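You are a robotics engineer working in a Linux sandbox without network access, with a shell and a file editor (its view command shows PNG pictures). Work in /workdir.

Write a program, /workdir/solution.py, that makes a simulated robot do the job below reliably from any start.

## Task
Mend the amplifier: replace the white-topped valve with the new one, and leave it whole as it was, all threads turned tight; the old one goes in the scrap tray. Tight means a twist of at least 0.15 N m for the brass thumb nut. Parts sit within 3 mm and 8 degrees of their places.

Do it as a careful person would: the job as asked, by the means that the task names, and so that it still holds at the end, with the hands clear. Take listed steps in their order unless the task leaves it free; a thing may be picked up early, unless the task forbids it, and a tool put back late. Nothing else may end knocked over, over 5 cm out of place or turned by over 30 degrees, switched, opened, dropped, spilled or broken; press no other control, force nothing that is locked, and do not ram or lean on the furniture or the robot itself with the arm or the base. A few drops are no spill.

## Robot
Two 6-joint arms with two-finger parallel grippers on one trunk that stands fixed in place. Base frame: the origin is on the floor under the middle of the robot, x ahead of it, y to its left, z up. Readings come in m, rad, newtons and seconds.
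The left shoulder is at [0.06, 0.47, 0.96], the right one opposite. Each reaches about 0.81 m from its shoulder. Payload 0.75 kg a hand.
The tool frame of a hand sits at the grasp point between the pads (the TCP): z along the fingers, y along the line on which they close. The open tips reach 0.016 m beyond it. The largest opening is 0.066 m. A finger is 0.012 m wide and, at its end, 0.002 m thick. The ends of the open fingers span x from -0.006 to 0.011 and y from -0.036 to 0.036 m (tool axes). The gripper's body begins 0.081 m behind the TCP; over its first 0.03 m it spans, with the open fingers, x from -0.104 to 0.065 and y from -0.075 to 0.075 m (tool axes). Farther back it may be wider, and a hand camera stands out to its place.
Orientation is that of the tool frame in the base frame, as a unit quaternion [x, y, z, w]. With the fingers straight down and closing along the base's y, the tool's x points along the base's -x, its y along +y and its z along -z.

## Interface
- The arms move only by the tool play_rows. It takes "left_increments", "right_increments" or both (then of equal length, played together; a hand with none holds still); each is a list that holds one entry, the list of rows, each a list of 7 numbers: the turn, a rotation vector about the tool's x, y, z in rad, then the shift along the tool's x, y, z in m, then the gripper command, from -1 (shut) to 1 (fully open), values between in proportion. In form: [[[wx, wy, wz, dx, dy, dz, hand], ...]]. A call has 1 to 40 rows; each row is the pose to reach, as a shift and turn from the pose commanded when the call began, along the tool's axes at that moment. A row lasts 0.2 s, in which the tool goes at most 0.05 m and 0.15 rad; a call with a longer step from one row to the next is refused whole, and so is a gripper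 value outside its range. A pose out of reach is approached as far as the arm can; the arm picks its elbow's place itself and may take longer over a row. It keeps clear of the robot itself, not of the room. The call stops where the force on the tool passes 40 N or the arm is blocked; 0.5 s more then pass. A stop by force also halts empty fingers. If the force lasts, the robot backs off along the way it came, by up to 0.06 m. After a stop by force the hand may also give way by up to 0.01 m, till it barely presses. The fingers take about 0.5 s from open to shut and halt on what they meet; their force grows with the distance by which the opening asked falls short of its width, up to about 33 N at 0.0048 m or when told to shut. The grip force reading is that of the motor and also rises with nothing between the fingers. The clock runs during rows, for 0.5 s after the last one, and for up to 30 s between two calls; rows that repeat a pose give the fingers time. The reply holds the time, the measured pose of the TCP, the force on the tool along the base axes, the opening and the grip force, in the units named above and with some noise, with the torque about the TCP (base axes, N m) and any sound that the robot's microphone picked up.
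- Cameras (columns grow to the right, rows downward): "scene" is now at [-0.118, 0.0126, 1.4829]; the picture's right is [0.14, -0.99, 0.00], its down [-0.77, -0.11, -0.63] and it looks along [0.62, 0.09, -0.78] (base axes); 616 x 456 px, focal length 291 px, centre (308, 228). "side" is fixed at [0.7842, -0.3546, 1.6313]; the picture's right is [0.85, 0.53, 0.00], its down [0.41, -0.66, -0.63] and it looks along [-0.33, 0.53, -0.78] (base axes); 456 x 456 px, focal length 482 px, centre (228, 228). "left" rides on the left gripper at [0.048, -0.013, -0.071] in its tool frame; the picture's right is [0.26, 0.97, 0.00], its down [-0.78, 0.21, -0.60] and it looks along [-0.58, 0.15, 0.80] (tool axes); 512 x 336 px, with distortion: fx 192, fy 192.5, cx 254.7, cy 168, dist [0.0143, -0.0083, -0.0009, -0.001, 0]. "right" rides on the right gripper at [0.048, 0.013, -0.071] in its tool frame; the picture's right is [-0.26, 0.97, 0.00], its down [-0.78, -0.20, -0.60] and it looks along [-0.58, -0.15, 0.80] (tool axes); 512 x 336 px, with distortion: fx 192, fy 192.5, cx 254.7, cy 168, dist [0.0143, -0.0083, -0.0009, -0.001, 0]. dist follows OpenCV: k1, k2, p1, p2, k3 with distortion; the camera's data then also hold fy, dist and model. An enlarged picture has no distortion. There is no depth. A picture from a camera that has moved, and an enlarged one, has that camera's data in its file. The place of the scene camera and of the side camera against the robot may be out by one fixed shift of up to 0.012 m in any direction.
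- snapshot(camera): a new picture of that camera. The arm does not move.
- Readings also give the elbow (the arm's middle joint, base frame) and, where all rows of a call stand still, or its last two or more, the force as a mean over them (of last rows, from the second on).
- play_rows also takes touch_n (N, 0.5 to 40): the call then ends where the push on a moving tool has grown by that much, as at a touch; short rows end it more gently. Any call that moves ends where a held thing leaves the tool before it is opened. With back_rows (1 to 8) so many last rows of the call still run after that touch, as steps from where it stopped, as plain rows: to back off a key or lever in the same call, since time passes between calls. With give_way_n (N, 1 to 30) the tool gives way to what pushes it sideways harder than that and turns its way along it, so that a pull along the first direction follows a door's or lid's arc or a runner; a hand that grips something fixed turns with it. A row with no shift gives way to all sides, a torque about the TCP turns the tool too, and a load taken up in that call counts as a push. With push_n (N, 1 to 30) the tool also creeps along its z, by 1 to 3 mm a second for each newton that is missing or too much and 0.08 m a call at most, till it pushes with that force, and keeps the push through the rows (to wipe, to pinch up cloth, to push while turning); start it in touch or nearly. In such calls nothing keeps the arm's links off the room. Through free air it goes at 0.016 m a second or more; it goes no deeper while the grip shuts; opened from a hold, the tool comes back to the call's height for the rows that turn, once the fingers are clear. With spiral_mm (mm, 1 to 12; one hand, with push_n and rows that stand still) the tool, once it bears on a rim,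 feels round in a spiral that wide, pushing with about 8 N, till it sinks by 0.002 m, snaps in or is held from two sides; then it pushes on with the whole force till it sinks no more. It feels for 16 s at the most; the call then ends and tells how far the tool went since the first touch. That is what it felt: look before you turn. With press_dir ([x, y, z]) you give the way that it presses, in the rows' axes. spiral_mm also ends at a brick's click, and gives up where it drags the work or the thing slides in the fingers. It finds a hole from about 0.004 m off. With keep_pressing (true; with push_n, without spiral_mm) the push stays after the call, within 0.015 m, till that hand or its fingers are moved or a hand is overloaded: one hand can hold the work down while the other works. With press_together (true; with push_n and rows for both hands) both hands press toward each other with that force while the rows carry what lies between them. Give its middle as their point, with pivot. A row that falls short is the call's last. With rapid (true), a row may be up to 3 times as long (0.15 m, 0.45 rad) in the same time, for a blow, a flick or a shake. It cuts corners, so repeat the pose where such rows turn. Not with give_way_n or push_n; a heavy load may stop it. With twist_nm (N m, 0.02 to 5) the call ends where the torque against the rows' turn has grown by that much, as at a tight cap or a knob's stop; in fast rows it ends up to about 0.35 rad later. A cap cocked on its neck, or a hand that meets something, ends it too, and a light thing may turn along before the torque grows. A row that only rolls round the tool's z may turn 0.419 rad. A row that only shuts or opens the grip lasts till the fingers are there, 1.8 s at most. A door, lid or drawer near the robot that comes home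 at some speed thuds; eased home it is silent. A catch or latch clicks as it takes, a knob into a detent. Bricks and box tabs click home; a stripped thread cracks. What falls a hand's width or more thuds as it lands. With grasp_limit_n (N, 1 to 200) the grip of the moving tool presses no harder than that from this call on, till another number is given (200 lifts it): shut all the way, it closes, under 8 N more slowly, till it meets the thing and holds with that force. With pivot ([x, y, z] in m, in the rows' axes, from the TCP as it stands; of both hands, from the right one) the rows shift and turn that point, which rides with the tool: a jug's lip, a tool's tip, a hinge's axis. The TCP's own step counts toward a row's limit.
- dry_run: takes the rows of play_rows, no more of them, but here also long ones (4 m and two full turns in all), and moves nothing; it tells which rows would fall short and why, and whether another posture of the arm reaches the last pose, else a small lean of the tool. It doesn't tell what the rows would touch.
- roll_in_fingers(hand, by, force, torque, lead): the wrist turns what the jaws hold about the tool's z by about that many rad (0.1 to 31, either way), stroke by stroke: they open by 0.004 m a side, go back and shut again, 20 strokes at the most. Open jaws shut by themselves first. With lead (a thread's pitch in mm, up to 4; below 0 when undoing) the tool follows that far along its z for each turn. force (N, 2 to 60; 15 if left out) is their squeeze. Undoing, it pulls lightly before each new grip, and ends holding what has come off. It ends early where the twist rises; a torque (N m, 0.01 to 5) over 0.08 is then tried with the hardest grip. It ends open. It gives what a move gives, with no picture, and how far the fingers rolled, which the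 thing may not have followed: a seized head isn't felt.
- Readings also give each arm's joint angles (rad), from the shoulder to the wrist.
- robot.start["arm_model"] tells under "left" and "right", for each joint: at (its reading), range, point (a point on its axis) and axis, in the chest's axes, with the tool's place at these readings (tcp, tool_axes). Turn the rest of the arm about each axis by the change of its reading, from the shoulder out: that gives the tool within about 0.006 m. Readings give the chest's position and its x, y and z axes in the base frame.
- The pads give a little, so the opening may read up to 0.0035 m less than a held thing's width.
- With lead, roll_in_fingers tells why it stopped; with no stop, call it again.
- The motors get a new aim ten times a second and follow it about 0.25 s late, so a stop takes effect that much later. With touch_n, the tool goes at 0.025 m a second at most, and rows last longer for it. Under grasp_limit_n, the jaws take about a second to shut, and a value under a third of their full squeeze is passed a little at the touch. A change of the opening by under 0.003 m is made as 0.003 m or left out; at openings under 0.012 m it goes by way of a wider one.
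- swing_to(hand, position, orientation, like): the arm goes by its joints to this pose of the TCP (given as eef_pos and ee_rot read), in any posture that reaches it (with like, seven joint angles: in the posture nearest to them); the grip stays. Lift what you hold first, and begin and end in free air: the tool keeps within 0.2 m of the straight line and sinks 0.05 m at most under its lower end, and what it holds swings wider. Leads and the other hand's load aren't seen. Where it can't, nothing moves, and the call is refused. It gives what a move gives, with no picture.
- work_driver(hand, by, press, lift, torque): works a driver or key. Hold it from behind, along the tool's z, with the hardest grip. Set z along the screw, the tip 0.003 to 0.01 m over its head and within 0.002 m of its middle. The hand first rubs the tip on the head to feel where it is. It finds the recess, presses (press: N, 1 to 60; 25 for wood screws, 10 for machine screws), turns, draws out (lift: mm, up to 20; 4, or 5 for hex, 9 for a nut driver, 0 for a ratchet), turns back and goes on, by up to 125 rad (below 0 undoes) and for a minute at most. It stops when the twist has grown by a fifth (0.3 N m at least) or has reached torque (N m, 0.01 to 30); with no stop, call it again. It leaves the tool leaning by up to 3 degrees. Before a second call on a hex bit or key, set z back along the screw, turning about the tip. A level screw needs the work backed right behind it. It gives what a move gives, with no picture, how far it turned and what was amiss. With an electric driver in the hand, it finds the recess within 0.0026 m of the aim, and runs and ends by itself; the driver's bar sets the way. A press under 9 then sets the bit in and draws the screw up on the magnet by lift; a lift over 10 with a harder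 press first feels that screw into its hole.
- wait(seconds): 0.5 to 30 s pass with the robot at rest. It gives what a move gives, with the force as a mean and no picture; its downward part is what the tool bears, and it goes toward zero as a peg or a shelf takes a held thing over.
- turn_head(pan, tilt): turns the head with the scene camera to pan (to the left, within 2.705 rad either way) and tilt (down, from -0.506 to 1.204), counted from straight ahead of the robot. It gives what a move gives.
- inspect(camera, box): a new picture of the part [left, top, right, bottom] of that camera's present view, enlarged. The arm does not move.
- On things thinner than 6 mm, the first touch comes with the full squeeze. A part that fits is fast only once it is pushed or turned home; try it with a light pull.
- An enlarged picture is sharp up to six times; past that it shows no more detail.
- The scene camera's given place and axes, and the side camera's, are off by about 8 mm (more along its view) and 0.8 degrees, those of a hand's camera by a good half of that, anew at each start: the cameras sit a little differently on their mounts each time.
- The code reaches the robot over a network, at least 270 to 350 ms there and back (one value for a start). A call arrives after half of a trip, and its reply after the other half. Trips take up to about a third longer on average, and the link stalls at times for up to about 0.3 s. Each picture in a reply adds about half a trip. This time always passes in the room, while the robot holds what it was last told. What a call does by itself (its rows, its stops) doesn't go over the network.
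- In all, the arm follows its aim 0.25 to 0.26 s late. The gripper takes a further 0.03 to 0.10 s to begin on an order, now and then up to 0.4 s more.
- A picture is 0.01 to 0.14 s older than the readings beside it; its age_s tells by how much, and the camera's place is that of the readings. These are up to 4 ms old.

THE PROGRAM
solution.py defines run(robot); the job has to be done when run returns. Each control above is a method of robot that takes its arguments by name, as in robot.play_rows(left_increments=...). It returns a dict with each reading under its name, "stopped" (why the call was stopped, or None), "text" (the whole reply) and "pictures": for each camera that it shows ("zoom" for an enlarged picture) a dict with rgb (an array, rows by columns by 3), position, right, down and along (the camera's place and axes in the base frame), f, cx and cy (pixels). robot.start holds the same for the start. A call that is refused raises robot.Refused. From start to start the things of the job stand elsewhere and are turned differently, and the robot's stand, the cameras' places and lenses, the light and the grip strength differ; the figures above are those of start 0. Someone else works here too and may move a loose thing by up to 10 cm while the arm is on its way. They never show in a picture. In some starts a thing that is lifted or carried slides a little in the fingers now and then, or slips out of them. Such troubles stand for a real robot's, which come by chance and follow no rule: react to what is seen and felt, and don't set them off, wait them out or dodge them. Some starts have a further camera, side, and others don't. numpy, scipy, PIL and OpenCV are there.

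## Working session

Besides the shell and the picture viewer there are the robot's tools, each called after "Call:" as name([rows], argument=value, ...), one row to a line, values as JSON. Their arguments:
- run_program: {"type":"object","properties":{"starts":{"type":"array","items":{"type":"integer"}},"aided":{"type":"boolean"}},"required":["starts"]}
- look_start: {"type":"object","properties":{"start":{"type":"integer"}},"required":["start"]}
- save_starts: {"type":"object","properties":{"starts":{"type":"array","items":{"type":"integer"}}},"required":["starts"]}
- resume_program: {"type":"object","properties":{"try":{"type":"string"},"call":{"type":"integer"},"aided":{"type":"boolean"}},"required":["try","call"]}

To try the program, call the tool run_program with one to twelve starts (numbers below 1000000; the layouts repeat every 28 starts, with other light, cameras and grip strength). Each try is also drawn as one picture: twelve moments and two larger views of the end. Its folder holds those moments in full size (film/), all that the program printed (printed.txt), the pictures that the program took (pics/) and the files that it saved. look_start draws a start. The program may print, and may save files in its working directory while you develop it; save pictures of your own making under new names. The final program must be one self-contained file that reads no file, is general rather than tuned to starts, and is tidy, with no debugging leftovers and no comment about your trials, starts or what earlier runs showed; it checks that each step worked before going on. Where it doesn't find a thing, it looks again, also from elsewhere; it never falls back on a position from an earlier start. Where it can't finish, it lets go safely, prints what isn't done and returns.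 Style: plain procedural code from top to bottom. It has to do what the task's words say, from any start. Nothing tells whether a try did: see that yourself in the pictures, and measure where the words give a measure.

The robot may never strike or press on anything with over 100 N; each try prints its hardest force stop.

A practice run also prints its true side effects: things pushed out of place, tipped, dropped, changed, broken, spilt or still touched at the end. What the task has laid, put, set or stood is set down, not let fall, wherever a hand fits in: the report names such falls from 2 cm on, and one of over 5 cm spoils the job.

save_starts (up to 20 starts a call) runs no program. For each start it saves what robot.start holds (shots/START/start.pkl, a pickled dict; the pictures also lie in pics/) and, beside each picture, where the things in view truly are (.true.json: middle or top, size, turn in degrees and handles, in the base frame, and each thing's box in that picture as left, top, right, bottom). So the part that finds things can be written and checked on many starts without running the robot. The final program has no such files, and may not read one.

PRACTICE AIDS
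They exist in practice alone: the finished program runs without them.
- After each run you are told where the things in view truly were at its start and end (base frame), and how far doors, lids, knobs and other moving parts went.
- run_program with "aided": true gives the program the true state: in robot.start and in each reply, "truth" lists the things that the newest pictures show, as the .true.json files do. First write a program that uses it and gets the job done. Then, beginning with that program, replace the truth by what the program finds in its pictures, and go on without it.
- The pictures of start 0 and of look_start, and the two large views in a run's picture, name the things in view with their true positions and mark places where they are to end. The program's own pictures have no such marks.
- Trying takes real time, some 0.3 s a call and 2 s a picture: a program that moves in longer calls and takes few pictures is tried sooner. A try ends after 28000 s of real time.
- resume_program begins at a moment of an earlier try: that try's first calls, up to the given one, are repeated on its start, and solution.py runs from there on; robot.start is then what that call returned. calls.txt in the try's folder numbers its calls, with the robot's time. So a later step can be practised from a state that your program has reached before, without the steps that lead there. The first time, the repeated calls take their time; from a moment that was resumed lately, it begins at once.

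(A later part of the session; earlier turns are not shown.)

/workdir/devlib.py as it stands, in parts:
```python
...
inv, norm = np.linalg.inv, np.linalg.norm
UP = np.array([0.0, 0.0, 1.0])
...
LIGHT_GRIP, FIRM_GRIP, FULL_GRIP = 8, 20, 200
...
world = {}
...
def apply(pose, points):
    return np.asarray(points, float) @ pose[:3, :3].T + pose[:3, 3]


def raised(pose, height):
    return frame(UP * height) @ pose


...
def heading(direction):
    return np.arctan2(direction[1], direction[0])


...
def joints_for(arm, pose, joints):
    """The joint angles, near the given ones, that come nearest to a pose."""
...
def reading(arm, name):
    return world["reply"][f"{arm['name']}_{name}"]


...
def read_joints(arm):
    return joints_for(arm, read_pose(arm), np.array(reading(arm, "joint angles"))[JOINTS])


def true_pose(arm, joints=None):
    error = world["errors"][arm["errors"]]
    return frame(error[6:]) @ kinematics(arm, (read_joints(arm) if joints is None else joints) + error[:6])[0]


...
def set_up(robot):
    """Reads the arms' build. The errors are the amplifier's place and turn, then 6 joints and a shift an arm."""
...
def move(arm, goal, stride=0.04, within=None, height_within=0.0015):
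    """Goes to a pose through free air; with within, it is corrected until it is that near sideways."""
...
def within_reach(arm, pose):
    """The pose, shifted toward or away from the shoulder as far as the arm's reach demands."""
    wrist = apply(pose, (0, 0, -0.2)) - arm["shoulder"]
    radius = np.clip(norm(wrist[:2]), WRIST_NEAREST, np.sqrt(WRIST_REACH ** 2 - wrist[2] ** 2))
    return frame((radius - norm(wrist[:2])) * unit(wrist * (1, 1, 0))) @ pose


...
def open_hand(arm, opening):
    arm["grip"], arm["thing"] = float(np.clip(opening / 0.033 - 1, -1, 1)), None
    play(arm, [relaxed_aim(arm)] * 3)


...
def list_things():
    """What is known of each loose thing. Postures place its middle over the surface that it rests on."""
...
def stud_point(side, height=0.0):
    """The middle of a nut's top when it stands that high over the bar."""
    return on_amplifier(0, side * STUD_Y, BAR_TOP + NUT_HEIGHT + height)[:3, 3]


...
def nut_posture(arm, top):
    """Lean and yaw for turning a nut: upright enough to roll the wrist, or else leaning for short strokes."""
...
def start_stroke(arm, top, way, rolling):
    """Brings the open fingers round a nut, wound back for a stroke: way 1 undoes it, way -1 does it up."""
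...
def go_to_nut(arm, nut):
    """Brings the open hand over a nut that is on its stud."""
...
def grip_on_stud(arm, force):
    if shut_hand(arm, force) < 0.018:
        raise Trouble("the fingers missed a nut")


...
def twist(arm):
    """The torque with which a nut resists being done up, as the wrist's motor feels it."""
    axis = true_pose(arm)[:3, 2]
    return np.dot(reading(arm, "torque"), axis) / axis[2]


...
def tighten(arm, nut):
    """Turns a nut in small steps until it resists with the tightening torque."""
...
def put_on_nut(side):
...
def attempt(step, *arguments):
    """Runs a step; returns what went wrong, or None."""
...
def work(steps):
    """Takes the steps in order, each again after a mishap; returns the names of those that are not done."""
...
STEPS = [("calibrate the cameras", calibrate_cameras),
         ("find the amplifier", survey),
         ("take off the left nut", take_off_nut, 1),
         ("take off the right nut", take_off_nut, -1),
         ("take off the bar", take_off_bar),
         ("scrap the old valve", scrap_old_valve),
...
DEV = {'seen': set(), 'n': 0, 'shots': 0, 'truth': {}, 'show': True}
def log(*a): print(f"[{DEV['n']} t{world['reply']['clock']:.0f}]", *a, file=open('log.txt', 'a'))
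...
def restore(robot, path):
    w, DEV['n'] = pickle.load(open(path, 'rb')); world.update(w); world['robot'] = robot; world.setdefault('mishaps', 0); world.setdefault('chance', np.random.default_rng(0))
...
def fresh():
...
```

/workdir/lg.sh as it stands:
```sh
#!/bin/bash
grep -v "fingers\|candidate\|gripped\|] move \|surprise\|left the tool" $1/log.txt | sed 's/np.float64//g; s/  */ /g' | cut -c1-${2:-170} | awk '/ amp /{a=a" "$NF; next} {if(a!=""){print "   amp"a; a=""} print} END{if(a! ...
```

```bash
cd /workdir; for s in 41 42 45 47 48 51 52 55 61; do echo "== $s"; ./lg.sh runs/051_start$s 330 | awk '/STEP put on the [lr]/{if(p)print p2"\n"p; p="";p2=""} /felt/{p2=p; p=$0} /SAID|TROUBLE/{print} END{print p2"\n"p}' | cut -c1-230; done
```

```text
== 41
[210 t403] SAID left None :: heard: pop
[335 t691] SAID left None :: heard: snap
[415 t812] SAID left stopped in row 2 (left hand): the force on the tool passed its limit at 40 N (the readings are from after the stop); the commanded pose is now the measured one :: stops so far: 1, the hardest at 40 N | stopped
[416 t816] SAID left None :: stops so far: 1, the hardest at 40 N
[502 t979] felt [0. 0.06 0.02 0.05 0.03 0.04 0.01 0.06 0. 0.01 0.06 0.06] 0.0237
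[518 t1005] felt [0. 0.01 0.02 0.08 0.09 0.1 0.03 0.17 0.19 0.29 0.22 0.33 0.31] 0.023
[612 t1182] felt [ 0. 0.05 -0.01 0. 0.01 -0.03 -0.01 0. -0.01 -0.05 0.07 -0.03] 0.0234
[632 t1213] felt [0. 0.02 0.03 0.03 0.04 0.05 0.05 0.02 0.26 0.29 0.24 0.2 0.33 0.26 0.28 0.29 0.34] 0.0234
== 42
[354 t695] SAID left None :: heard: pop
[479 t925] SAID left None :: heard: snap
[866 t1608] felt [ 0. -0.02 0.25 0.21 0.19 0.2 0.2 0.2 0.22 0.16 0.2 0.2 0.2 0.19 0.19 0.22 0.31 0.2 0.25 0.17 0.22 0.24 0.21 0.19 0.21 0.21 0.2 0.24 0.23 0.21 0.19 0.25 0.23
[876 t1624] felt [0. 0.19 0.15 0.29 0.28 0.4 ] 0.0223
[967 t1797] felt [ 0. 0.04 -0.02 -0.03 0.04 0.02 -0.02 0.02 0.03 0. 0.01 0.04] 0.0235
[986 t1826] felt [ 0. 0.01 -0.01 0.02 0.02 0. -0.01 0.12 0.19 0.19 0.22 0.23 0.28 0.28 0.34] 0.0235
== 45
[244 t480] SAID left None :: heard: pop
[387 t770] SAID left None :: heard: snap
[601 t1151] felt [ 0. 0.02 0.04 0.03 -0.02 -0.01 0.06 0. 0.05 0.09 0.1 0.14 0.13] 0.0223
[610 t1165] felt [0. 0.22 0.31 0.24 0.35 0.36] 0.0223
[703 t1337] felt [0. 0.03 0.04 0.08 0.06 0.02 0.02 0.02 0.02 0.08 0.03 0.03] 0.0234
[725 t1369] felt [ 0. -0.01 -0.02 -0.02 0.04 -0. 0.11 -0.02 0.2 0.16 0.19 0.22 0.18 0.29 0.28 0.23 0.23 0.35 0.3 ] 0.0235
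== 47
[241 t458] SAID left None :: heard: pop
[361 t672] SAID left None :: heard: snap
[542 t975] felt [ 0. 0.02 0.04 0.02 0.04 -0.01 0.05 -0.01 0.01 -0.03 0.05 0.04] 0.0227
[551 t990] felt [0. 0.2 0.23 0.26 0.3 0.32] 0.0222
[651 t1164] felt [ 0. 0.04 -0.04 0.04 0.04 0.03 0.01 0.05 0.03 0.03 0.02 -0.04] 0.0234
[668 t1190] felt [ 0. 0.03 -0. 0.01 0.07 -0. 0.08 0.17 0.16 0.2 0.25 0.27 0.3 0.31] 0.0223
== 48
[213 t397] SAID left None :: heard: pop
[320 t627] SAID left None :: heard: snap
[460 t874] felt [ 0. -0.01 0. -0.02 0.04 0.03 0.02 0.05 0.04 0.03 0. 0.03] 0.0234
[477 t900] felt [ 0. 0.01 -0.02 0.02 0.07 0.06 0.15 0.19 0.24 0.26 0.29 0.2 0.31 0.31] 0.0221
[572 t1076] felt [0. 0.04 0.1 0.05 0.1 0.07 0.07 0.07 0.02 0.07 0.08 0.07 0.01] 0.0231
[588 t1101] felt [ 0. -0. 0.05 0.05 0.02 0.06 0.22 0.28 0.23 0.26 0.28 0.34] 0.0224
== 51
[321 t660] SAID left None :: heard: pop
[461 t990] SAID left None :: heard: snap
[773 t1570] felt [ 0. 0.24 0.14 0.2 0.16 0.18 0.18 0.22 0.23 0.25 0.32 0.27 0.25 0.26 0.26 0.21 0.26 0.2 0.13 0.19 0.13 0.09 -0.01 -0.24 -0.01 0.29 0.26] 0.0236
[783 t1587] felt [0. 0.12 0.05 0.08 0.44 0.3 ] 0.0224
[878 t1764] felt [0. 0.05 0.02 0.03 0.02 0.02 0.05 0.07 0.05 0.01 0.04 0.12] 0.0236
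[894 t1790] felt [0. 0.03 0.01 0.06 0.06 0.05 0.07 0.18 0.17 0.21 0.25 0.27 0.34] 0.0236
== 52
[308 t644] SAID left None :: heard: pop
[428 t921] SAID left None :: heard: snap
[674 t1407] felt [ 0. -0. 0.04 -0. 0.06 -0.05 -0.06 -0.05 -0.1 -0.05 0.03 0.12] 0.0221
[689 t1430] felt [0. 0.29 0.2 0.23 0.22 0.22 0.24 0.24 0.27 0.27 0.31 0.33] 0.023
[796 t1637] felt [ 0. 0.04 -0. -0.02 -0. -0.02 0.02 0.05 0.08 -0.03 0.02 0.03] 0.0232
[814 t1666] felt [0. 0.01 0.05 0.02 0.03 0.02 0.01 0.06 0.15 0.17 0.26 0.22 0.24 0.3 0.32] 0.0224
== 55
[212 t407] SAID left None :: heard: pop
[326 t636] SAID left None :: heard: snap
[496 t919] felt [ 0. 0.01 0.01 -0.03 -0. 0.02 0.01 -0.04 0.01 -0.03 -0.03 0.02] 0.023
[515 t948] felt [ 0. -0.01 0. -0.01 0.02 0.02 0.14 0.1 0.13 0.2 0.28 0.25 0.28 0.26 0.31 0.36] 0.0223
[609 t1123] felt [0. 0. 0. 0.03 0. 0. 0.03 0.02 0.02 0.03 0. 0.04] 0.023
[627 t1150] felt [0. 0.06 0.04 0. 0.07 0.07 0.18 0.16 0.19 0.18 0.22 0.22 0.27 0.29 0.33] 0.0223
== 61
[214 t408] SAID left None :: heard: pop
[329 t666] SAID left None :: heard: snap
[469 t917] felt [ 0. 0.04 0.05 0.02 0. 0.02 0. 0.04 0.09 0.03 -0.02 0.07] 0.0234
[488 t946] felt [0. 0.04 0.05 0.08 0.03 0.07 0.1 0.11 0.16 0.22 0.18 0.27 0.27 0.29 0.31 0.31] 0.0234
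[580 t1120] felt [ 0. 0.03 0.06 0.06 0.05 0.05 0.05 0.07 0.08 -0.02 0.05 0.01] 0.0234
[595 t1144] felt [ 0. -0.02 0.02 0.05 -0. -0.02 0.02 0.09 0.28 0.29 0.31 0.37] 0.0234
```

```bash
cd /workdir && grep "CHECKPOINT rundown" runs/051_start42/log.txt; ./lg.sh runs/051_start42 600 | grep "felt\|friction"; cat > e18.py <<'EOF'
def nut_truth(side):
    top = stud_point(side)
    r = world['robot'].inspect(camera='left', box=[200, 150, 330, 280])
    ts = [t for t in r.get('truth', []) if 'nut' in t['name']]
    if not ts: return None
    t = min(ts, key=lambda t: norm(np.array(t.get('centre'))[:2] - top[:2]))
    if not DEV.get('shown'): DEV['shown'] = 1; log(t)
    return t.get('yaw'), t.get('centre')
_swing = swing
def swing(arm, centre, angle, free=False):
    out = _swing(arm, centre, angle, free)
    if not free and reading(arm, 'width') < 0.03:
        p = true_pose(arm)
        log('sw', angle, 'hand %.1f' % np.degrees(heading(p[:3, 1])), 'nut', nut_truth(DEV['side']), 'tw %.2f' % twist(arm), 'w', reading(arm, 'width'), 'T', reading(arm, 'torque'), 'F', reading(arm, 'force'), 'off', np.round((apply(p, (0.0035, 0, 0.0115)) + 0.0055 * UP - centre) * 1e3, 1))
    return out
def run(robot):
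    restore(robot, '/workdir/runs/051_start42/cp_rundown-1.pkl'); fresh()
    arm, nut = world['left'], world['nut'][-1]
    DEV['side'] = -1
    tighten(arm, nut)
    log('UNDO')
    start_stroke(arm, stud_point(-1), 1, False)
    grip_on_stud(arm, FULL_GRIP)
    for _ in range(22):
        swing(arm, stud_point(-1), 0.04)
EOF
python3 build.py e18.py
```

```text
[723 t1393] CHECKPOINT rundown-1
[944 t1762] CHECKPOINT rundown1
[730 t1405] friction -0.01612476429065437
[745 t1427] felt [ 0. -0.07 -0.06 -0.03 -0. -0.04 0.05 -0.02 0.07 -0. 0.05 0.09] 0.0221
[760 t1452] felt [ 0. -0.08 0.02 0.06 -0.08 -0.1 -0. 0.07 -0.11 -0.07 -0.07 0.06] 0.0221
[775 t1477] felt [ 0. -0.04 -0.02 0.04 -0.01 -0.01 0. -0.11 0.05 0.01 0.02 0.03] 0.0221
[801 t1516] felt [ 0. -0.01 0.03 -0.02 -0.03 -0.07 0.04 0.12 0.15 0.13 0.17 0.19 0.2 0.3 0.22 0.28 0.3 0.28 0.22 0.28 0.12 0. ] 0.0235
[826 t1552] felt [0. 0.12 0.15 0.15 0.15 0.12 0.12 0.1 0.08 0.05 0.08 0.06 0.09 0.13 0.09 0.14 0.16 0.14 0.11 0.1 0.13 0.09] 0.0242
[866 t1608] felt [ 0. -0.02 0.25 0.21 0.19 0.2 0.2 0.2 0.22 0.16 0.2 0.2 0.2 0.19 0.19 0.22 0.31 0.2 0.25 0.17 0.22 0.24 0.21 0.19 0.21 0.21 0.2 0.24 0.23 0.21 0.19 0.25 0.23
[876 t1624] felt [0. 0.19 0.15 0.29 0.28 0.4 ] 0.0223
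[952 t1774] friction 0.038206058040822936
[967 t1797] felt [ 0. 0.04 -0.02 -0.03 0.04 0.02 -0.02 0.02 0.03 0. 0.01 0.04] 0.0235
[986 t1826] felt [ 0. 0.01 -0.01 0.02 0.02 0. -0.01 0.12 0.19 0.19 0.22 0.23 0.28 0.28 0.34] 0.0235
```

Call:
resume_program(try="051_start42", call=723, aided=true)

```text
start 42: the program ran to its end; ended at 1627 s after 213 calls; force stops 0; side effects: va bar is still touched; va nut1 is still touched; picture: runs/052_start42/film.png
truly, at the start (base frame, m): retainer bar middle [0.43, 0.09, 0.928], turned -90.0 degrees; valve middle [0.43, 0.122, 0.882], turned -90.0 degrees; valve middle [0.503, -0.16, 0.807], turned 165.0 degrees; brass thumb nut middle [0.43, 0.175, 0.939], turned -90.0 degrees; brass thumb nut middle [0.43, 0.005, 0.939], turned -90.0 degrees; white-topped valve middle [0.43, 0.058, 0.882], turned -90.0 degrees; scrap top [0.4, -0.12, 0.796], turned -90.0 degrees; amplifier chassis middle [0.464, 0.09, 0.865], turned -90.0 degrees; scrap tray middle [0.4, -0.12, 0.807], turned -90.0 degrees; service work board middle [0.46, 0.08, 0.793], turned -90.0 degrees
truly, at the end (base frame, m): retainer bar middle [0.43, 0.09, 0.928], turned -90.0 degrees; valve middle [0.43, 0.123, 0.882], turned -90.0 degrees; valve middle [0.429, 0.059, 0.882], turned -141.0 degrees; brass thumb nut middle [0.525, 0.287, 0.799], turned -158.0 degrees; brass thumb nut middle [0.429, 0.006, 0.939], turned -92.0 degrees; white-topped valve middle [0.398, -0.116, 0.812], turned 0.0 degrees; scrap top [0.4, -0.119, 0.796], turned -90.0 degrees; amplifier chassis middle [0.464, 0.091, 0.865], turned -90.0 degrees; service work board middle [0.46, 0.08, 0.793], turned -90.0 degrees; scrap tray middle [0.4, -0.119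, 0.807], turned -90.0 degrees; yellow guitar plug middle [0.659, -0.175, 0.787], turned 62.0 degrees; cavity cover middle [0.753, 0.14, 0.932], turned -90.0 degrees; job sheet middle [0.45, -0.415, 0.781], its own corners [[0.365, -0.382, 0.78], [0.391, -0.484, 0.781], [0.534, -0.448, 0.78], [0.509, -0.346, 0.78]], 100% lying open; lithium cell middle [0.65, -0.28, 0.819], turned -10.0 degrees; lithium cell middle [0.65, -0.34, 0.819], turned 30.0 degrees
truly, parts that move: case carrying handle turns from 0 (shut) to 90 (open) degrees: 0 at the start, 0 to 0 on the way, 0 at the end; guitar tone knob turns from 0 (shut) to 300 (open) degrees: 300 at the start, 300 to 300 on the way, 300 at the end
```

```bash
cd /workdir && ./lg.sh runs/052_start42 400 | sed 's/^\[[0-9]* t[0-9]*\] //' | cut -c1-170 | awk 'NR<3 || NR>34' | head -150
```

```text
friction -0.010683486083349642
{'name': 'brass thumb nut', 'centre': [0.43, 0.006, 0.94], 'size': [0.025, 0.025, 0.014], 'yaw': -170.0, 'tilt': 0, 'foot_top_z': [0.933, 0.947]}
sw -0.04 hand 26.2 nut (48.0, [0.429, 0.006, 0.939]) tw 0.07 w 0.0221 T [-0.05, 0.01, 0.06] F [-6.2, 6.3, -0.2] off [-0.7 -0.8 -1.9]
sw -0.15 hand 16.8 nut (38.0, [0.429, 0.006, 0.939]) tw -0.07 w 0.0221 T [-0.11, -0.41, 0.08] F [-12.3, 13.2, -0.1] off [-1. -0.8 -2. ]
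sw -0.15 hand 8.5 nut (30.0, [0.429, 0.006, 0.939]) tw 0.13 w 0.0221 T [-0.04, 0.01, 0.12] F [-12.8, 12.1, 0.0] off [-1.2 -0.8 -2. ]
sw -0.04 hand 5.8 nut (27.0, [0.429, 0.006, 0.939]) tw -0.03 w 0.0221 T [-0.06, -0.31, 0.1] F [-13.2, 12.7, 0.1] off [-1.3 -0.8 -2. ]
sw -0.15 hand -3.3 nut (18.0, [0.429, 0.006, 0.939]) tw -0.00 w 0.0221 T [-0.01, -0.33, 0.14] F [-15.3, 13.1, 0.0] off [-1.6 -0.7 -2. ]
felt [ 0. 0.11 0.12 0.12 0.2 0.13 0.17 0.12 0.13 0.15 0.13 0.1 0.14 0.14 0.13 0.13 0.1 0.14 0.09 0.01 0.12 0.09 -0.06 0.14 -0.02 0.01] 0.0221
sw -0.15 hand 78.1 nut (10.0, [0.429, 0.006, 0.939]) tw -0.02 w 0.0221 T [0.4, 0.14, 0.15] F [12.9, -22.9, 2.9] off [-1. 0.3 -1.5]
sw -0.15 hand 69.0 nut (1.0, [0.429, 0.006, 0.939]) tw -0.14 w 0.0221 T [0.48, -0.03, 0.08] F [11.0, -20.9, 1.4] off [-0.9 0.2 -1.6]
sw -0.15 hand 60.4 nut (-8.0, [0.429, 0.006, 0.939]) tw -0.06 w 0.0221 T [0.41, 0.15, 0.08] F [12.6, -20.0, 1.2] off [-1.2 0.1 -1.7]
sw -0.15 hand 52.0 nut (-16.0, [0.429, 0.006, 0.939]) tw -0.05 w 0.0221 T [0.42, 0.11, 0.08] F [12.2, -19.2, 1.3] off [-1.3 0. -1.7]
sw -0.15 hand 43.5 nut (-24.0, [0.429, 0.006, 0.939]) tw -0.04 w 0.0221 T [0.45, 0.18, 0.05] F [12.3, -18.4, 0.1] off [-1.4 -0.1 -1.8]
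sw -0.15 hand 34.8 nut (-33.0, [0.429, 0.006, 0.939]) tw -0.13 w 0.0221 T [0.07, -0.41, 0.06] F [-12.5, 12.4, 0.0] off [-1.3 0.1 -1.6]
sw -0.15 hand 26.0 nut (-42.0, [0.429, 0.006, 0.939]) tw -0.12 w 0.0221 T [-0.04, -0.45, 0.08] F [-15.4, 14.4, -0.5] off [-1.4 -0. -1.8]
sw -0.15 hand 17.4 nut (-50.0, [0.429, 0.006, 0.939]) tw 0.04 w 0.0221 T [0.05, -0.17, 0.13] F [-13.6, 12.0, 0.1] off [-1.6 -0. -1.8]
sw -0.15 hand 9.2 nut (-59.0, [0.429, 0.006, 0.939]) tw 0.02 w 0.0221 T [-0.01, -0.19, 0.11] F [-14.6, 12.0, 0.5] off [-1.5 0.1 -2. ]
sw -0.15 hand 1.0 nut (-67.0, [0.429, 0.006, 0.939]) tw 0.05 w 0.0221 T [0.0, -0.22, 0.16] F [-14.0, 10.8, -0.6] off [-1.7 0.2 -2. ]
sw -0.15 hand -7.4 nut (-75.0, [0.429, 0.006, 0.939]) tw 0.01 w 0.0221 T [-0.1, -0.26, 0.15] F [-18.0, 15.5, -0.1] off [-1.7 0.2 -2.1]
felt [ 0. -0.01 -0.13 -0.05 -0.04 -0.03 -0.12 -0.11 0.05 0.03 0.06 0.02] 0.0221
sw -0.15 hand 78.4 nut (-80.0, [0.429, 0.006, 0.939]) tw -0.08 w 0.0221 T [0.46, 0.09, 0.12] F [12.7, -21.4, 0.5] off [-0.2 0.3 -1.6]
sw -0.15 hand 69.7 nut (-88.0, [0.429, 0.006, 0.939]) tw -0.08 w 0.0221 T [0.39, -0.07, 0.09] F [13.0, -20.8, 0.3] off [-0.3 0.1 -1.7]
sw -0.15 hand 61.2 nut (-97.0, [0.429, 0.006, 0.939]) tw -0.04 w 0.0221 T [0.34, -0.11, 0.12] F [11.0, -17.3, -0.3] off [-0.4 -0.1 -1.8]
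sw -0.15 hand 52.2 nut (-106.0, [0.429, 0.006, 0.939]) tw -0.08 w 0.0221 T [0.44, 0.01, 0.07] F [12.1, -17.7, 0.4] off [-0.6 -0.3 -1.8]
sw -0.15 hand 43.6 nut (-114.0, [0.429, 0.006, 0.939]) tw -0.00 w 0.0221 T [0.51, 0.03, 0.15] F [13.1, -18.9, 0.4] off [-0.7 -0.4 -1.9]
sw -0.15 hand 35.4 nut (-122.0, [0.429, 0.006, 0.939]) tw 0.18 w 0.0221 T [0.16, -0.2, 0.3] F [1.9, -2.8, -6.8] off [-0.8 -0.3 -2.1]
sw -0.04 hand 33.7 nut (-123.0, [0.429, 0.006, 0.939]) tw 0.16 w 0.0223 T [0.28, -0.04, 0.24] F [2.9, -5.3, -7.5] off [-1. -0.2 -1.9]
sw -0.04 hand 31.5 nut (-125.0, [0.429, 0.006, 0.939]) tw 0.17 w 0.0223 T [0.07, -0.49, 0.38] F [-14.6, 15.3, -0.2] off [-0.7 -0.3 -2.1]
sw -0.04 hand 29.7 nut (-127.0, [0.429, 0.006, 0.939]) tw 0.15 w 0.0223 T [0.24, -0.32, 0.33] F [-6.1, 5.6, 4.1] off [-0.8 -0.4 -2.1]
sw -0.04 hand 27.8 nut (-128.0, [0.429, 0.006, 0.939]) tw 0.16 w 0.0223 T [0.11, -0.46, 0.37] F [-13.8, 13.3, 0.8] off [-0.9 -0.3 -2. ]
sw -0.04 hand 26.3 nut (-129.0, [0.429, 0.006, 0.939]) tw 0.20 w 0.0226 T [-0.01, -0.49, 0.41] F [-12.0, 12.0, 0.3] off [-0.9 -0.2 -1.9]
sw -0.04 hand 24.6 nut (-130.0, [0.429, 0.006, 0.939]) tw 0.22 w 0.0226 T [0.32, -0.26, 0.38] F [-5.1, 5.3, 1.7] off [-1.2 -0.3 -1.5]
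sw -0.04 hand 22.9 nut (-131.0, [0.429, 0.006, 0.939]) tw 0.22 w 0.0228 T [0.14, -0.52, 0.47] F [-14.7, 13.4, -0.1] off [-1.3 -0.3 -1.4]
sw -0.04 hand 21.4 nut (-132.0, [0.429, 0.006, 0.939]) tw 0.26 w 0.0228 T [0.08, -0.59, 0.53] F [-13.4, 13.9, 0.7] off [-1.4 -0.1 -1.3]
sw -0.04 hand 19.8 nut (-133.0, [0.429, 0.006, 0.939]) tw 0.26 w 0.023 T [0.05, -0.62, 0.55] F [-15.6, 13.7, 0.2] off [-1.5 0. -1.2]
sw -0.04 hand 18.4 nut (-134.0, [0.429, 0.006, 0.939]) tw 0.25 w 0.023 T [0.14, -0.46, 0.47] F [-14.8, 14.9, 0.8] off [-1.5 0.2 -1.5]
sw -0.04 hand 16.8 nut (-135.0, [0.429, 0.006, 0.939]) tw 0.27 w 0.0233 T [0.12, -0.5, 0.51] F [-14.6, 13.9, -0.2] off [-1.7 0.3 -1.4]
sw -0.04 hand 15.0 nut (-135.0, [0.429, 0.006, 0.939]) tw 0.34 w 0.0235 T [0.21, -0.49, 0.58] F [-16.1, 15.1, 0.1] off [-1.8 0.5 -1.3]
felt [ 0. -0.07 -0.07 -0.03 -0.07 0.01 0.19 0.17 0.18 0.16 0.17 0.21 0.23 0.23 0.27 0.27 0.26 0.28 0.35] 0.0235
UNDO
sw 0.04 hand -7.9 nut (-134.0, [0.429, 0.006, 0.939]) tw -0.17 w 0.0235 T [0.07, 0.33, -0.33] F [17.1, -16.0, 2.7] off [-2. -0.8 -2.1]
sw 0.04 hand -6.3 nut (-132.0, [0.429, 0.006, 0.939]) tw -0.17 w 0.0235 T [0.06, 0.3, -0.31] F [17.4, -15.0, 2.4] off [-1.9 -0.7 -2.1]
sw 0.04 hand -4.8 nut (-131.0, [0.429, 0.006, 0.939]) tw -0.11 w 0.0235 T [0.18, 0.36, -0.29] F [15.7, -14.8, 1.5] off [-1.9 -0.8 -2.1]
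sw 0.04 hand -3.0 nut (-129.0, [0.429, 0.006, 0.939]) tw -0.06 w 0.0235 T [0.16, 0.44, -0.27] F [17.0, -14.9, 2.4] off [-1.9 -0.8 -2.1]
sw 0.04 hand -1.4 nut (-128.0, [0.429, 0.006, 0.939]) tw -0.03 w 0.0235 T [0.14, 0.3, -0.18] F [16.4, -15.8, 1.5] off [-1.8 -0.9 -2.1]
sw 0.04 hand 0.5 nut (-126.0, [0.429, 0.006, 0.939]) tw -0.04 w 0.0235 T [0.13, 0.29, -0.18] F [16.7, -15.7, 0.9] off [-1.7 -0.9 -2.1]
sw 0.04 hand 2.4 nut (-124.0, [0.429, 0.006, 0.939]) tw -0.01 w 0.0235 T [0.18, 0.33, -0.16] F [16.5, -16.2, 1.6] off [-1.7 -0.8 -2. ]
sw 0.04 hand 4.3 nut (-122.0, [0.429, 0.006, 0.939]) tw -0.02 w 0.0235 T [0.16, 0.36, -0.19] F [15.4, -14.2, 2.0] off [-1.6 -0.9 -2. ]
sw 0.04 hand 5.9 nut (-120.0, [0.429, 0.006, 0.939]) tw -0.07 w 0.0235 T [0.11, 0.38, -0.25] F [16.3, -15.6, 0.9] off [-1.6 -0.9 -2. ]
sw 0.04 hand 8.0 nut (-118.0, [0.429, 0.006, 0.939]) tw -0.07 w 0.0235 T [0.08, 0.41, -0.26] F [16.2, -15.1, 0.8] off [-1.5 -0.9 -2. ]
sw 0.04 hand 9.9 nut (-116.0, [0.429, 0.006, 0.939]) tw 0.00 w 0.0235 T [0.09, 0.41, -0.19] F [15.9, -14.6, 0.2] off [-1.5 -0.9 -2. ]
sw 0.04 hand 12.0 nut (-114.0, [0.429, 0.006, 0.939]) tw -0.01 w 0.0235 T [0.13, 0.41, -0.19] F [15.4, -14.4, 1.0] off [-1.4 -0.9 -2. ]
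sw 0.04 hand 13.9 nut (-112.0, [0.429, 0.006, 0.939]) tw 0.02 w 0.0235 T [0.08, 0.4, -0.16] F [15.7, -14.6, 0.6] off [-1.3 -0.9 -1.8]
sw 0.04 hand 16.0 nut (-110.0, [0.429, 0.006, 0.939]) tw 0.01 w 0.0235 T [0.13, 0.35, -0.14] F [15.2, -14.6, -0.5] off [-1.3 -0.9 -1.9]
sw 0.04 hand 18.2 nut (-108.0, [0.429, 0.006, 0.939]) tw 0.05 w 0.0235 T [0.16, 0.38, -0.1] F [14.5, -13.3, 1.0] off [-1.2 -0.9 -1.9]
sw 0.04 hand 20.4 nut (-106.0, [0.429, 0.006, 0.939]) tw 0.03 w 0.0235 T [0.13, 0.38, -0.12] F [14.6, -14.3, 0.5] off [-1.1 -0.9 -1.9]
sw 0.04 hand 22.6 nut (-103.0, [0.429, 0.006, 0.939]) tw 0.02 w 0.0235 T [0.11, 0.38, -0.13] F [14.3, -15.0, 0.9] off [-1. -0.9 -1.9]
sw 0.04 hand 24.8 nut (-101.0, [0.429, 0.006, 0.939]) tw 0.08 w 0.0235 T [0.09, 0.39, -0.08] F [14.4, -14.0, 0.6] off [-1. -0.9 -1.9]
sw 0.04 hand 27.0 nut (-99.0, [0.429, 0.006, 0.939]) tw 0.08 w 0.0235 T [0.09, 0.36, -0.06] F [14.1, -14.6, 1.1] off [-0.9 -0.9 -1.9]
sw 0.04 hand 29.4 nut (-96.0, [0.429, 0.006, 0.939]) tw 0.03 w 0.0235 T [0.12, 0.33, -0.08] F [14.4, -15.0, 0.1] off [-0.8 -0.9 -1.8]
sw 0.04 hand 31.7 nut (-94.0, [0.429, 0.006, 0.939]) tw 0.10 w 0.0235 T [0.11, 0.35, -0.02] F [13.6, -15.6, -0.4] off [-0.8 -0.9 -1.8]
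sw 0.04 hand 34.0 nut (-92.0, [0.429, 0.006, 0.939]) tw 0.11 w 0.0235 T [0.09, 0.42, -0.04] F [11.0, -11.5, 3.2] off [-0.6 -0.8 -1.8]
```

```bash
cd /workdir && cat > e19.py <<'EOF'
def nut_truth(side):
    top = stud_point(side)
    r = world['robot'].inspect(camera='left', box=[200, 150, 330, 280])
    ts = [t for t in r.get('truth', []) if 'nut' in t['name']]
    if not ts: return None
    t = min(ts, key=lambda t: norm(np.array(t.get('centre'))[:2] - top[:2]))
    return t.get('yaw'), t.get('centre')[:2]
def rep(arm, side, tag):
    p = true_pose(arm)
    log(tag, 'hand %.1f' % np.degrees(heading(p[:3, 1])), 'nut', nut_truth(side), 'tw %.2f' % twist(arm), 'w', reading(arm, 'width'), 'lead6 %.0f' % (1e3 * (joints_for(arm, arm['aim'], read_joints(arm)) - read_joints(arm))[5]), world['heard'], 'off', np.round((apply(p, (0.0035, 0, 0.0115)) + 0.0055 * UP - stud_point(side)) * 1e3, 1))
def more(arm, side, n):
    start_stroke(arm, stud_point(side), -1, False)
    grip_on_stud(arm, FULL_GRIP); rep(arm, side, 'gripped')
    for _ in range(n):
        swing(arm, stud_point(side), -0.09); rep(arm, side, 'more')
def undo(arm, side, n):
    start_stroke(arm, stud_point(side), 1, False)
    grip_on_stud(arm, FULL_GRIP); rep(arm, side, 'gripped')
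    for _ in range(n):
        swing(arm, stud_point(side), 0.06); rep(arm, side, 'undo')
def run(robot):
    restore(robot, '/workdir/runs/051_start42/cp_rundown-1.pkl'); fresh()
    world['heard'] = ''
    arm, nut = world['left'], world['nut'][-1]
    tighten(arm, nut); rep(arm, -1, 'tight')
    more(arm, -1, 14)
    undo(arm, -1, 14)
    open_hand(arm, 0.04); move(arm, within_reach(arm, raised(true_pose(arm), 0.035)), 0.015)
    put_on_nut(1); rep(arm, 1, 'tight')
    go_to_nut(arm, world['nut'][1])
    undo(arm, 1, 10)
    more(arm, 1, 18)
    undo(arm, 1, 14)
EOF
python3 build.py e19.py
```

```text
(no output)
```

Call:
resume_program(try="051_start42", call=723, aided=true)

```text
start 42: the program ran to its end; ended at 1938 s after 391 calls; force stops 0; side effects: va nut0 is still touched; picture: runs/053_start42/film.png
truly, at the start (base frame, m): retainer bar middle [0.43, 0.09, 0.928], turned -90.0 degrees; valve middle [0.43, 0.122, 0.882], turned -90.0 degrees; valve middle [0.503, -0.16, 0.807], turned 165.0 degrees; brass thumb nut middle [0.43, 0.175, 0.939], turned -90.0 degrees; brass thumb nut middle [0.43, 0.005, 0.939], turned -90.0 degrees; white-topped valve middle [0.43, 0.058, 0.882], turned -90.0 degrees; scrap top [0.4, -0.12, 0.796], turned -90.0 degrees; amplifier chassis middle [0.464, 0.09, 0.865], turned -90.0 degrees; scrap tray middle [0.4, -0.12, 0.807], turned -90.0 degrees; service work board middle [0.46, 0.08, 0.793], turned -90.0 degrees
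truly, at the end (base frame, m): retainer bar middle [0.429, 0.09, 0.928], turned -91.0 degrees; valve middle [0.429, 0.123, 0.882], turned -90.0 degrees; valve middle [0.429, 0.059, 0.882], turned -141.0 degrees; brass thumb nut middle [0.429, 0.176, 0.939], turned 143.0 degrees; brass thumb nut middle [0.429, 0.006, 0.939], turned 179.0 degrees; white-topped valve middle [0.398, -0.116, 0.812], turned 0.0 degrees; scrap top [0.4, -0.119, 0.796], turned -90.0 degrees; amplifier chassis middle [0.463, 0.091, 0.865], turned -90.0 degrees; service work board middle [0.46, 0.08, 0.793], turned -90.0 degrees; cavity cover middle [0.753, 0.14, 0.932], turned -90.0 degrees; scrap tray middle [0.4, -0.119, 0.807], turned -90.0 degrees; truss rod wrench middle [0.651, 0.429, 0.8], turned -8.0 degrees; job sheet middle [0.45, -0.415, 0.781], its own corners [[0.365, -0.382, 0.78], [0.391, -0.484, 0.781], [0.534, -0.448, 0.78], [0.509, -0.346, 0.78]], 100% lying open; dusting cloth middle [0.699, 0.442, 0.842], its own corners [[0.657, 0.438, 0.81], [0.704, 0.392, 0.838], [0.76, 0.46, 0.845], [0.702, 0.422, 0.843]], 66% lying open; polishing rag middle [0.731, 0.42, 0.843], its own corners [[0.659, 0.419, 0.843], [0.736, 0.388, 0.817], [0.791, 0.427, 0.822], [0.731, 0.425, 0.845]], 80% lying open; fret eraser box middle [0.725, 0.438, 0.817], turned -90.0 degrees
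truly, parts that move: case carrying handle turns from 0 (shut) to 90 (open) degrees: 0 at the start, 0 to 0 on the way, 0 at the end; guitar tone knob turns from 0 (shut) to 300 (open) degrees: 300 at the start, 300 to 300 on the way, 300 at the end; guitar blend knob turns from 0 (shut) to 300 (open) degrees: 300 at the start, 300 to 300 on the way, 300 at the end
```

```bash
cd /workdir && ./lg.sh runs/053_start42 400 | sed 's/^\[[0-9]* t[0-9]*\] //' | grep "felt\|hand \|TROUBLE\|CRASH\|SAID" | cut -c1-150
```

```text
felt [ 0. -0.04 0.07 -0.07 -0.02 -0.07 -0.03 0.03 -0. -0.01 0.03 0.03] 0.0221
felt [ 0. -0.05 -0.03 0.04 -0.02 -0.01 -0.04 0.1 0.12 0.08 0.13 0.09 -0.05 -0.03] 0.0221
felt [ 0. 0.06 -0.05 -0.05 -0.05 -0.05 0.05 0.03 0.08 0.12 0.08 0.08 0.04] 0.0221
felt [ 0. -0.1 -0.1 -0.1 -0.11 0.07 0.16 0.17 0.18 0.17 0.11 0.16 0.18 0.28 0.21 0.25 0.23 0.25 0.34 0.3 ] 0.0235
tight hand 14.6 nut (-136.0, [0.43, 0.005]) tw 0.29 w 0.0235 lead6 -23 off [-1.2 -0.8 -1.3]
more hand 81.7 nut (-141.0, [0.429, 0.005]) tw 0.04 w 0.0238 lead6 -18 off [-0.9 0. -1.8]
more hand 76.7 nut (-145.0, [0.429, 0.005]) tw 0.04 w 0.0238 lead6 -5 off [-1. -0.1 -1.7]
more hand 72.0 nut (-148.0, [0.429, 0.005]) tw 0.05 w 0.0238 lead6 -14 off [-1.4 0. -1.7]
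more hand 67.1 nut (-148.0, [0.429, 0.005]) tw -0.00 w 0.0235 lead6 -7 off [-2.5 0.7 -1.6]
more hand 62.0 nut (-148.0, [0.429, 0.005]) tw -0.10 w 0.023 lead6 -8 off [-3.3 1. -1.5]
more hand 57.1 nut (-148.0, [0.429, 0.005]) tw -0.02 w 0.0223 lead6 -11 off [-4. 2. -1.6]
more hand 52.4 nut (-152.0, [0.429, 0.005]) tw -0.03 w 0.0221 lead6 -12 off [-4.1 2.4 -1.5]
more hand 47.6 nut (-156.0, [0.429, 0.006]) tw -0.00 w 0.0221 lead6 -12 off [-3.9 2.4 -1.8]
more hand 42.6 nut (-161.0, [0.429, 0.006]) tw -0.05 w 0.0221 lead6 -5 off [-3.8 2.7 -1.7]
more hand 37.9 nut (-165.0, [0.429, 0.006]) tw 0.05 w 0.0221 lead6 -17 off [-4. 3.1 -1.5]
more hand 32.9 nut (-170.0, [0.429, 0.006]) tw -0.02 w 0.0221 lead6 -4 off [-3.3 3.3 -1.8]
more hand 27.7 nut (-175.0, [0.429, 0.006]) tw 0.01 w 0.0221 lead6 -2 off [-3. 3.5 -1.9]
more hand 22.4 nut (180.0, [0.429, 0.006]) tw 0.01 w 0.0221 lead6 -2 off [-3. 3.6 -2. ]
more hand 17.4 nut (175.0, [0.429, 0.006]) tw 0.02 w 0.0221 lead6 -9 off [-2.8 3.8 -2. ]
undo hand -6.8 nut (175.0, [0.429, 0.006]) tw -0.26 w 0.0238 lead6 24 off [-1.8 0.2 1.6]
undo hand -4.6 nut (176.0, [0.429, 0.006]) tw -0.26 w 0.0238 lead6 26 off [-1.8 0.4 1.6]
undo hand -2.2 nut (176.0, [0.429, 0.006]) tw -0.28 w 0.0238 lead6 23 off [-1.6 0.7 1.6]
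undo hand 0.5 nut (176.0, [0.429, 0.006]) tw -0.19 w 0.0238 lead6 22 off [-1.6 0.8 1.7]
undo hand 3.6 nut (176.0, [0.429, 0.006]) tw -0.13 w 0.0235 lead6 13 off [-1.7 1. 1.8]
undo hand 7.0 nut (176.0, [0.429, 0.006]) tw -0.04 w 0.0235 lead6 8 off [-1.7 1. 1.8]
undo hand 10.7 nut (176.0, [0.429, 0.006]) tw 0.08 w 0.023 lead6 0 off [-1.7 0.8 1.9]
undo hand 14.6 nut (176.0, [0.429, 0.006]) tw 0.14 w 0.0228 lead6 -3 off [-1.7 0.3 1.8]
undo hand 17.7 nut (176.0, [0.429, 0.006]) tw -0.08 w 0.0223 lead6 12 off [-1.7 0.3 1.8]
undo hand 20.4 nut (176.0, [0.429, 0.006]) tw -0.25 w 0.0223 lead6 17 off [-1.7 0.5 1.9]
undo hand 22.8 nut (177.0, [0.429, 0.006]) tw -0.38 w 0.0223 lead6 30 off [-1.8 0.8 2. ]
undo hand 25.1 nut (178.0, [0.429, 0.006]) tw -0.35 w 0.0228 lead6 26 off [-1.8 0.7 2.1]
undo hand 27.7 nut (178.0, [0.429, 0.006]) tw -0.22 w 0.0228 lead6 22 off [-2.3 0.8 2. ]
undo hand 30.2 nut (179.0, [0.429, 0.006]) tw -0.28 w 0.0233 lead6 21 off [-2.4 1. 2. ]
felt [ 0. -0.03 -0.01 0.03 -0. 0.03 0.02 0.04 0.05 0.04 0.05 0.07] 0.0223
felt [ 0. 0.04 0.04 0.02 -0.03 0.02 0.05 0.06 0.03 0.05 0.03 0.02] 0.0221
felt [0. 0.04 0.05 0.02 0.12 0.14 0.16 0.2 0.21 0.22 0.23 0.3 0.29 0.28 0.31 0.35] 0.0221
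tight hand 53.7 nut (122.0, [0.429, 0.176]) tw 0.01 w 0.0401 lead6 -0 off [-2.3 1.7 32.6]
undo hand 6.8 nut (122.0, [0.429, 0.176]) tw -0.04 w 0.0223 lead6 12 off [-0.1 0.1 -0. ]
undo hand 9.4 nut (122.0, [0.429, 0.176]) tw -0.24 w 0.0221 lead6 24 off [-0.2 -0. 0.1]
undo hand 12.1 nut (124.0, [0.429, 0.176]) tw -0.30 w 0.0221 lead6 23 off [-0.1 -0.1 0.1]
undo hand 14.9 nut (127.0, [0.429, 0.176]) tw -0.24 w 0.0221 lead6 19 off [-0.2 -0.1 0.1]
undo hand 17.8 nut (130.0, [0.429, 0.176]) tw -0.23 w 0.0221 lead6 22 off [ 0. 0.1 -0.1]
undo hand 20.9 nut (133.0, [0.429, 0.176]) tw -0.17 w 0.0221 lead6 15 off [-0.1 -0. -0.1]
undo hand 24.1 nut (136.0, [0.429, 0.176]) tw -0.11 w 0.0221 lead6 14 off [-0. 0. -0.1]
undo hand 27.4 nut (139.0, [0.429, 0.176]) tw -0.12 w 0.0221 lead6 13 off [-0. 0. -0.1]
undo hand 30.6 nut (142.0, [0.429, 0.176]) tw -0.07 w 0.0221 lead6 14 off [-0.1 0.1 -0.2]
undo hand 34.0 nut (146.0, [0.429, 0.176]) tw -0.06 w 0.0221 lead6 10 off [-0.1 0. -0.2]
more hand 94.8 nut (141.0, [0.429, 0.176]) tw 0.12 w 0.0238 lead6 -4 off [-0.5 -0.4 -1.5]
more hand 90.1 nut (136.0, [0.429, 0.176]) tw 0.16 w 0.0238 lead6 -11 off [-0.6 -0.4 -1.6]
more hand 85.6 nut (132.0, [0.429, 0.176]) tw 0.21 w 0.0238 lead6 -13 off [-0.5 -0.3 -1.6]
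more hand 81.4 nut (129.0, [0.429, 0.176]) tw 0.20 w 0.0238 lead6 -18 off [-0.6 -0.3 -1.5]
more hand 76.7 nut (129.0, [0.429, 0.176]) tw 0.18 w 0.0235 lead6 -11 off [-0.8 -0.1 -1.4]
more hand 71.7 nut (129.0, [0.429, 0.176]) tw 0.14 w 0.0233 lead6 -3 off [-0.7 -0. -1.3]
more hand 66.1 nut (129.0, [0.429, 0.176]) tw -0.05 w 0.0226 lead6 5 off [-0.6 0.1 -1.3]
more hand 61.8 nut (128.0, [0.429, 0.176]) tw 0.29 w 0.0221 lead6 -18 off [-0.5 0.1 -1.4]
more hand 57.9 nut (125.0, [0.429, 0.176]) tw 0.34 w 0.0221 lead6 -24 off [-0.3 0.1 -1.4]
more hand 53.9 nut (122.0, [0.429, 0.176]) tw 0.38 w 0.0223 lead6 -23 off [-0.1 0.1 -1.4]
more hand 50.6 nut (119.0, [0.429, 0.176]) tw 0.45 w 0.0223 lead6 -33 off [-0.3 0.2 -1.4]
more hand 47.3 nut (116.0, [0.429, 0.176]) tw 0.49 w 0.0223 lead6 -36 off [-0.3 0.1 -1.3]
more hand 44.1 nut (114.0, [0.429, 0.176]) tw 0.60 w 0.0223 lead6 -36 off [-0.2 -0. -1.3]
more hand 40.8 nut (113.0, [0.429, 0.176]) tw 0.49 w 0.0228 lead6 -32 off [ 0.1 0. -1.3]
more hand 37.4 nut (112.0, [0.429, 0.176]) tw 0.52 w 0.023 lead6 -35 off [ 0. 0.1 -1.4]
more hand 33.7 nut (112.0, [0.429, 0.176]) tw 0.40 w 0.0235 lead6 -27 off [ 0.2 0. -1.4]
more hand 29.8 nut (111.0, [0.429, 0.176]) tw 0.39 w 0.0235 lead6 -23 off [ 0.2 -0.1 -1.4]
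more hand 25.9 nut (111.0, [0.429, 0.176]) tw 0.33 w 0.0238 lead6 -25 off [ 0.3 -0.8 -1.2]
undo hand 4.4 nut (113.0, [0.429, 0.176]) tw -0.49 w 0.0226 lead6 38 off [ 0.1 -0.1 -0.5]
undo hand 6.0 nut (114.0, [0.429, 0.176]) tw -0.52 w 0.0226 lead6 35 off [ 0.1 -0.1 -0.4]
undo hand 7.7 nut (116.0, [0.429, 0.176]) tw -0.42 w 0.0226 lead6 32 off [ 0.1 -0.2 -0.4]
undo hand 9.4 nut (118.0, [0.429, 0.176]) tw -0.41 w 0.0226 lead6 33 off [ 0.1 -0.2 -0.4]
undo hand 11.2 nut (119.0, [0.429, 0.176]) tw -0.35 w 0.0226 lead6 29 off [ 0.1 -0.1 -0.4]
undo hand 13.1 nut (121.0, [0.429, 0.176]) tw -0.34 w 0.0226 lead6 29 off [ 0.1 -0.1 -0.4]
undo hand 15.1 nut (123.0, [0.429, 0.176]) tw -0.31 w 0.0226 lead6 26 off [ 0.1 -0.2 -0.4]
undo hand 17.1 nut (125.0, [0.429, 0.176]) tw -0.30 w 0.0226 lead6 26 off [ 0.1 -0.2 -0.4]
undo hand 19.7 nut (128.0, [0.429, 0.176]) tw -0.27 w 0.0226 lead6 18 off [-0.1 0.1 -0.5]
undo hand 22.3 nut (131.0, [0.429, 0.176]) tw -0.19 w 0.0226 lead6 16 off [-0. 0.1 -0.5]
undo hand 25.0 nut (133.0, [0.429, 0.176]) tw -0.19 w 0.0226 lead6 14 off [-0.1 0. -0.5]
undo hand 28.0 nut (137.0, [0.429, 0.176]) tw -0.09 w 0.0226 lead6 11 off [-0. 0. -0.5]
undo hand 31.3 nut (140.0, [0.429, 0.176]) tw -0.12 w 0.0226 lead6 3 off [ 0.1 -0.4 -0.4]
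undo hand 34.5 nut (143.0, [0.429, 0.176]) tw -0.07 w 0.0223 lead6 8 off [ 0.1 -0.3 -0.4]
```

```bash
cd /workdir
cat > e20.py <<'EOF'
def nut_yaw(side):
    top = stud_point(side)
    def pick(r):
        ts = [t for t in r.get('truth', []) if 'nut' in t['name'] and norm(np.array(t['centre'])[:2] - top[:2]) < 0.03]
        return (ts[0]['yaw'], ts[0]['tilt']) if ts else None
    quick = pick(world['reply'])
    if DEV.get('quick', 0) >= 3 and quick: return quick
    slow = pick(world['robot'].inspect(camera='left', box=[200, 150, 330, 280]))
    if quick and slow and abs(quick[0] - slow[0]) < 1.5 and abs(slow[0] - DEV.get('lastyaw', slow[0])) > 3: DEV['quick'] = DEV.get('quick', 0) + 1
    if slow: DEV['lastyaw'] = slow[0]
    return slow
def rec(arm, side, tag):
    p = true_pose(arm)
    DEV.setdefault('rows', []).append(dict(tag=tag, hand=np.degrees(heading(p[:3, 1])), nut=nut_yaw(side), tw=twist(arm), w=reading(arm, 'width'), ff=reading(arm, 'finger_force'), T=reading(arm, 'torque'), F=reading(arm, 'force'), pose=p, top=stud_point(side), heard=world['heard']))
    pickle.dump(DEV['rows'], open('rows.pkl', 'wb'))
def sweep(arm, side, way, tag, n=13, step=0.12, lift=0.0):
    top = stud_point(side, lift)
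    start_stroke(arm, top, way, False)
    grip_on_stud(arm, FULL_GRIP); rec(arm, side, tag)
    for _ in range(n):
        swing(arm, top, way * step); rec(arm, side, tag)
def trial(arm, name, lift):
    nut = world['nut'][-1]
    go_to_nut(arm, nut)
    for k in range(3): sweep(arm, -1, 1, f'{name}u{k}', lift=lift)
    for k in range(7): sweep(arm, -1, -1, f'{name}t{k}', lift=lift)
    open_hand(arm, 0.04); move(arm, within_reach(arm, raised(true_pose(arm), 0.035)), 0.015)
def run(robot):
    set_up(robot); list_things()
    work(STEPS[:2])
    arm = world['left']
    log('posture', np.degrees(nut_posture(arm, stud_point(-1))), np.degrees(nut_posture(arm, stud_point(1))))
    attempt(trial, arm, 'A', 0.0)
    go_to_nut(arm, world['nut'][1])
    sweep(arm, 1, 1, 'left', 12, 0.06)
    open_hand(arm, 0.04); move(arm, within_reach(arm, raised(true_pose(arm), 0.035)), 0.015)
    work(STEPS[2:3])
    attempt(trial, arm, 'B', 0.0)
    log('quick', DEV.get('quick'))
EOF
python3 build.py e20.py
```

```text
(no output)
```

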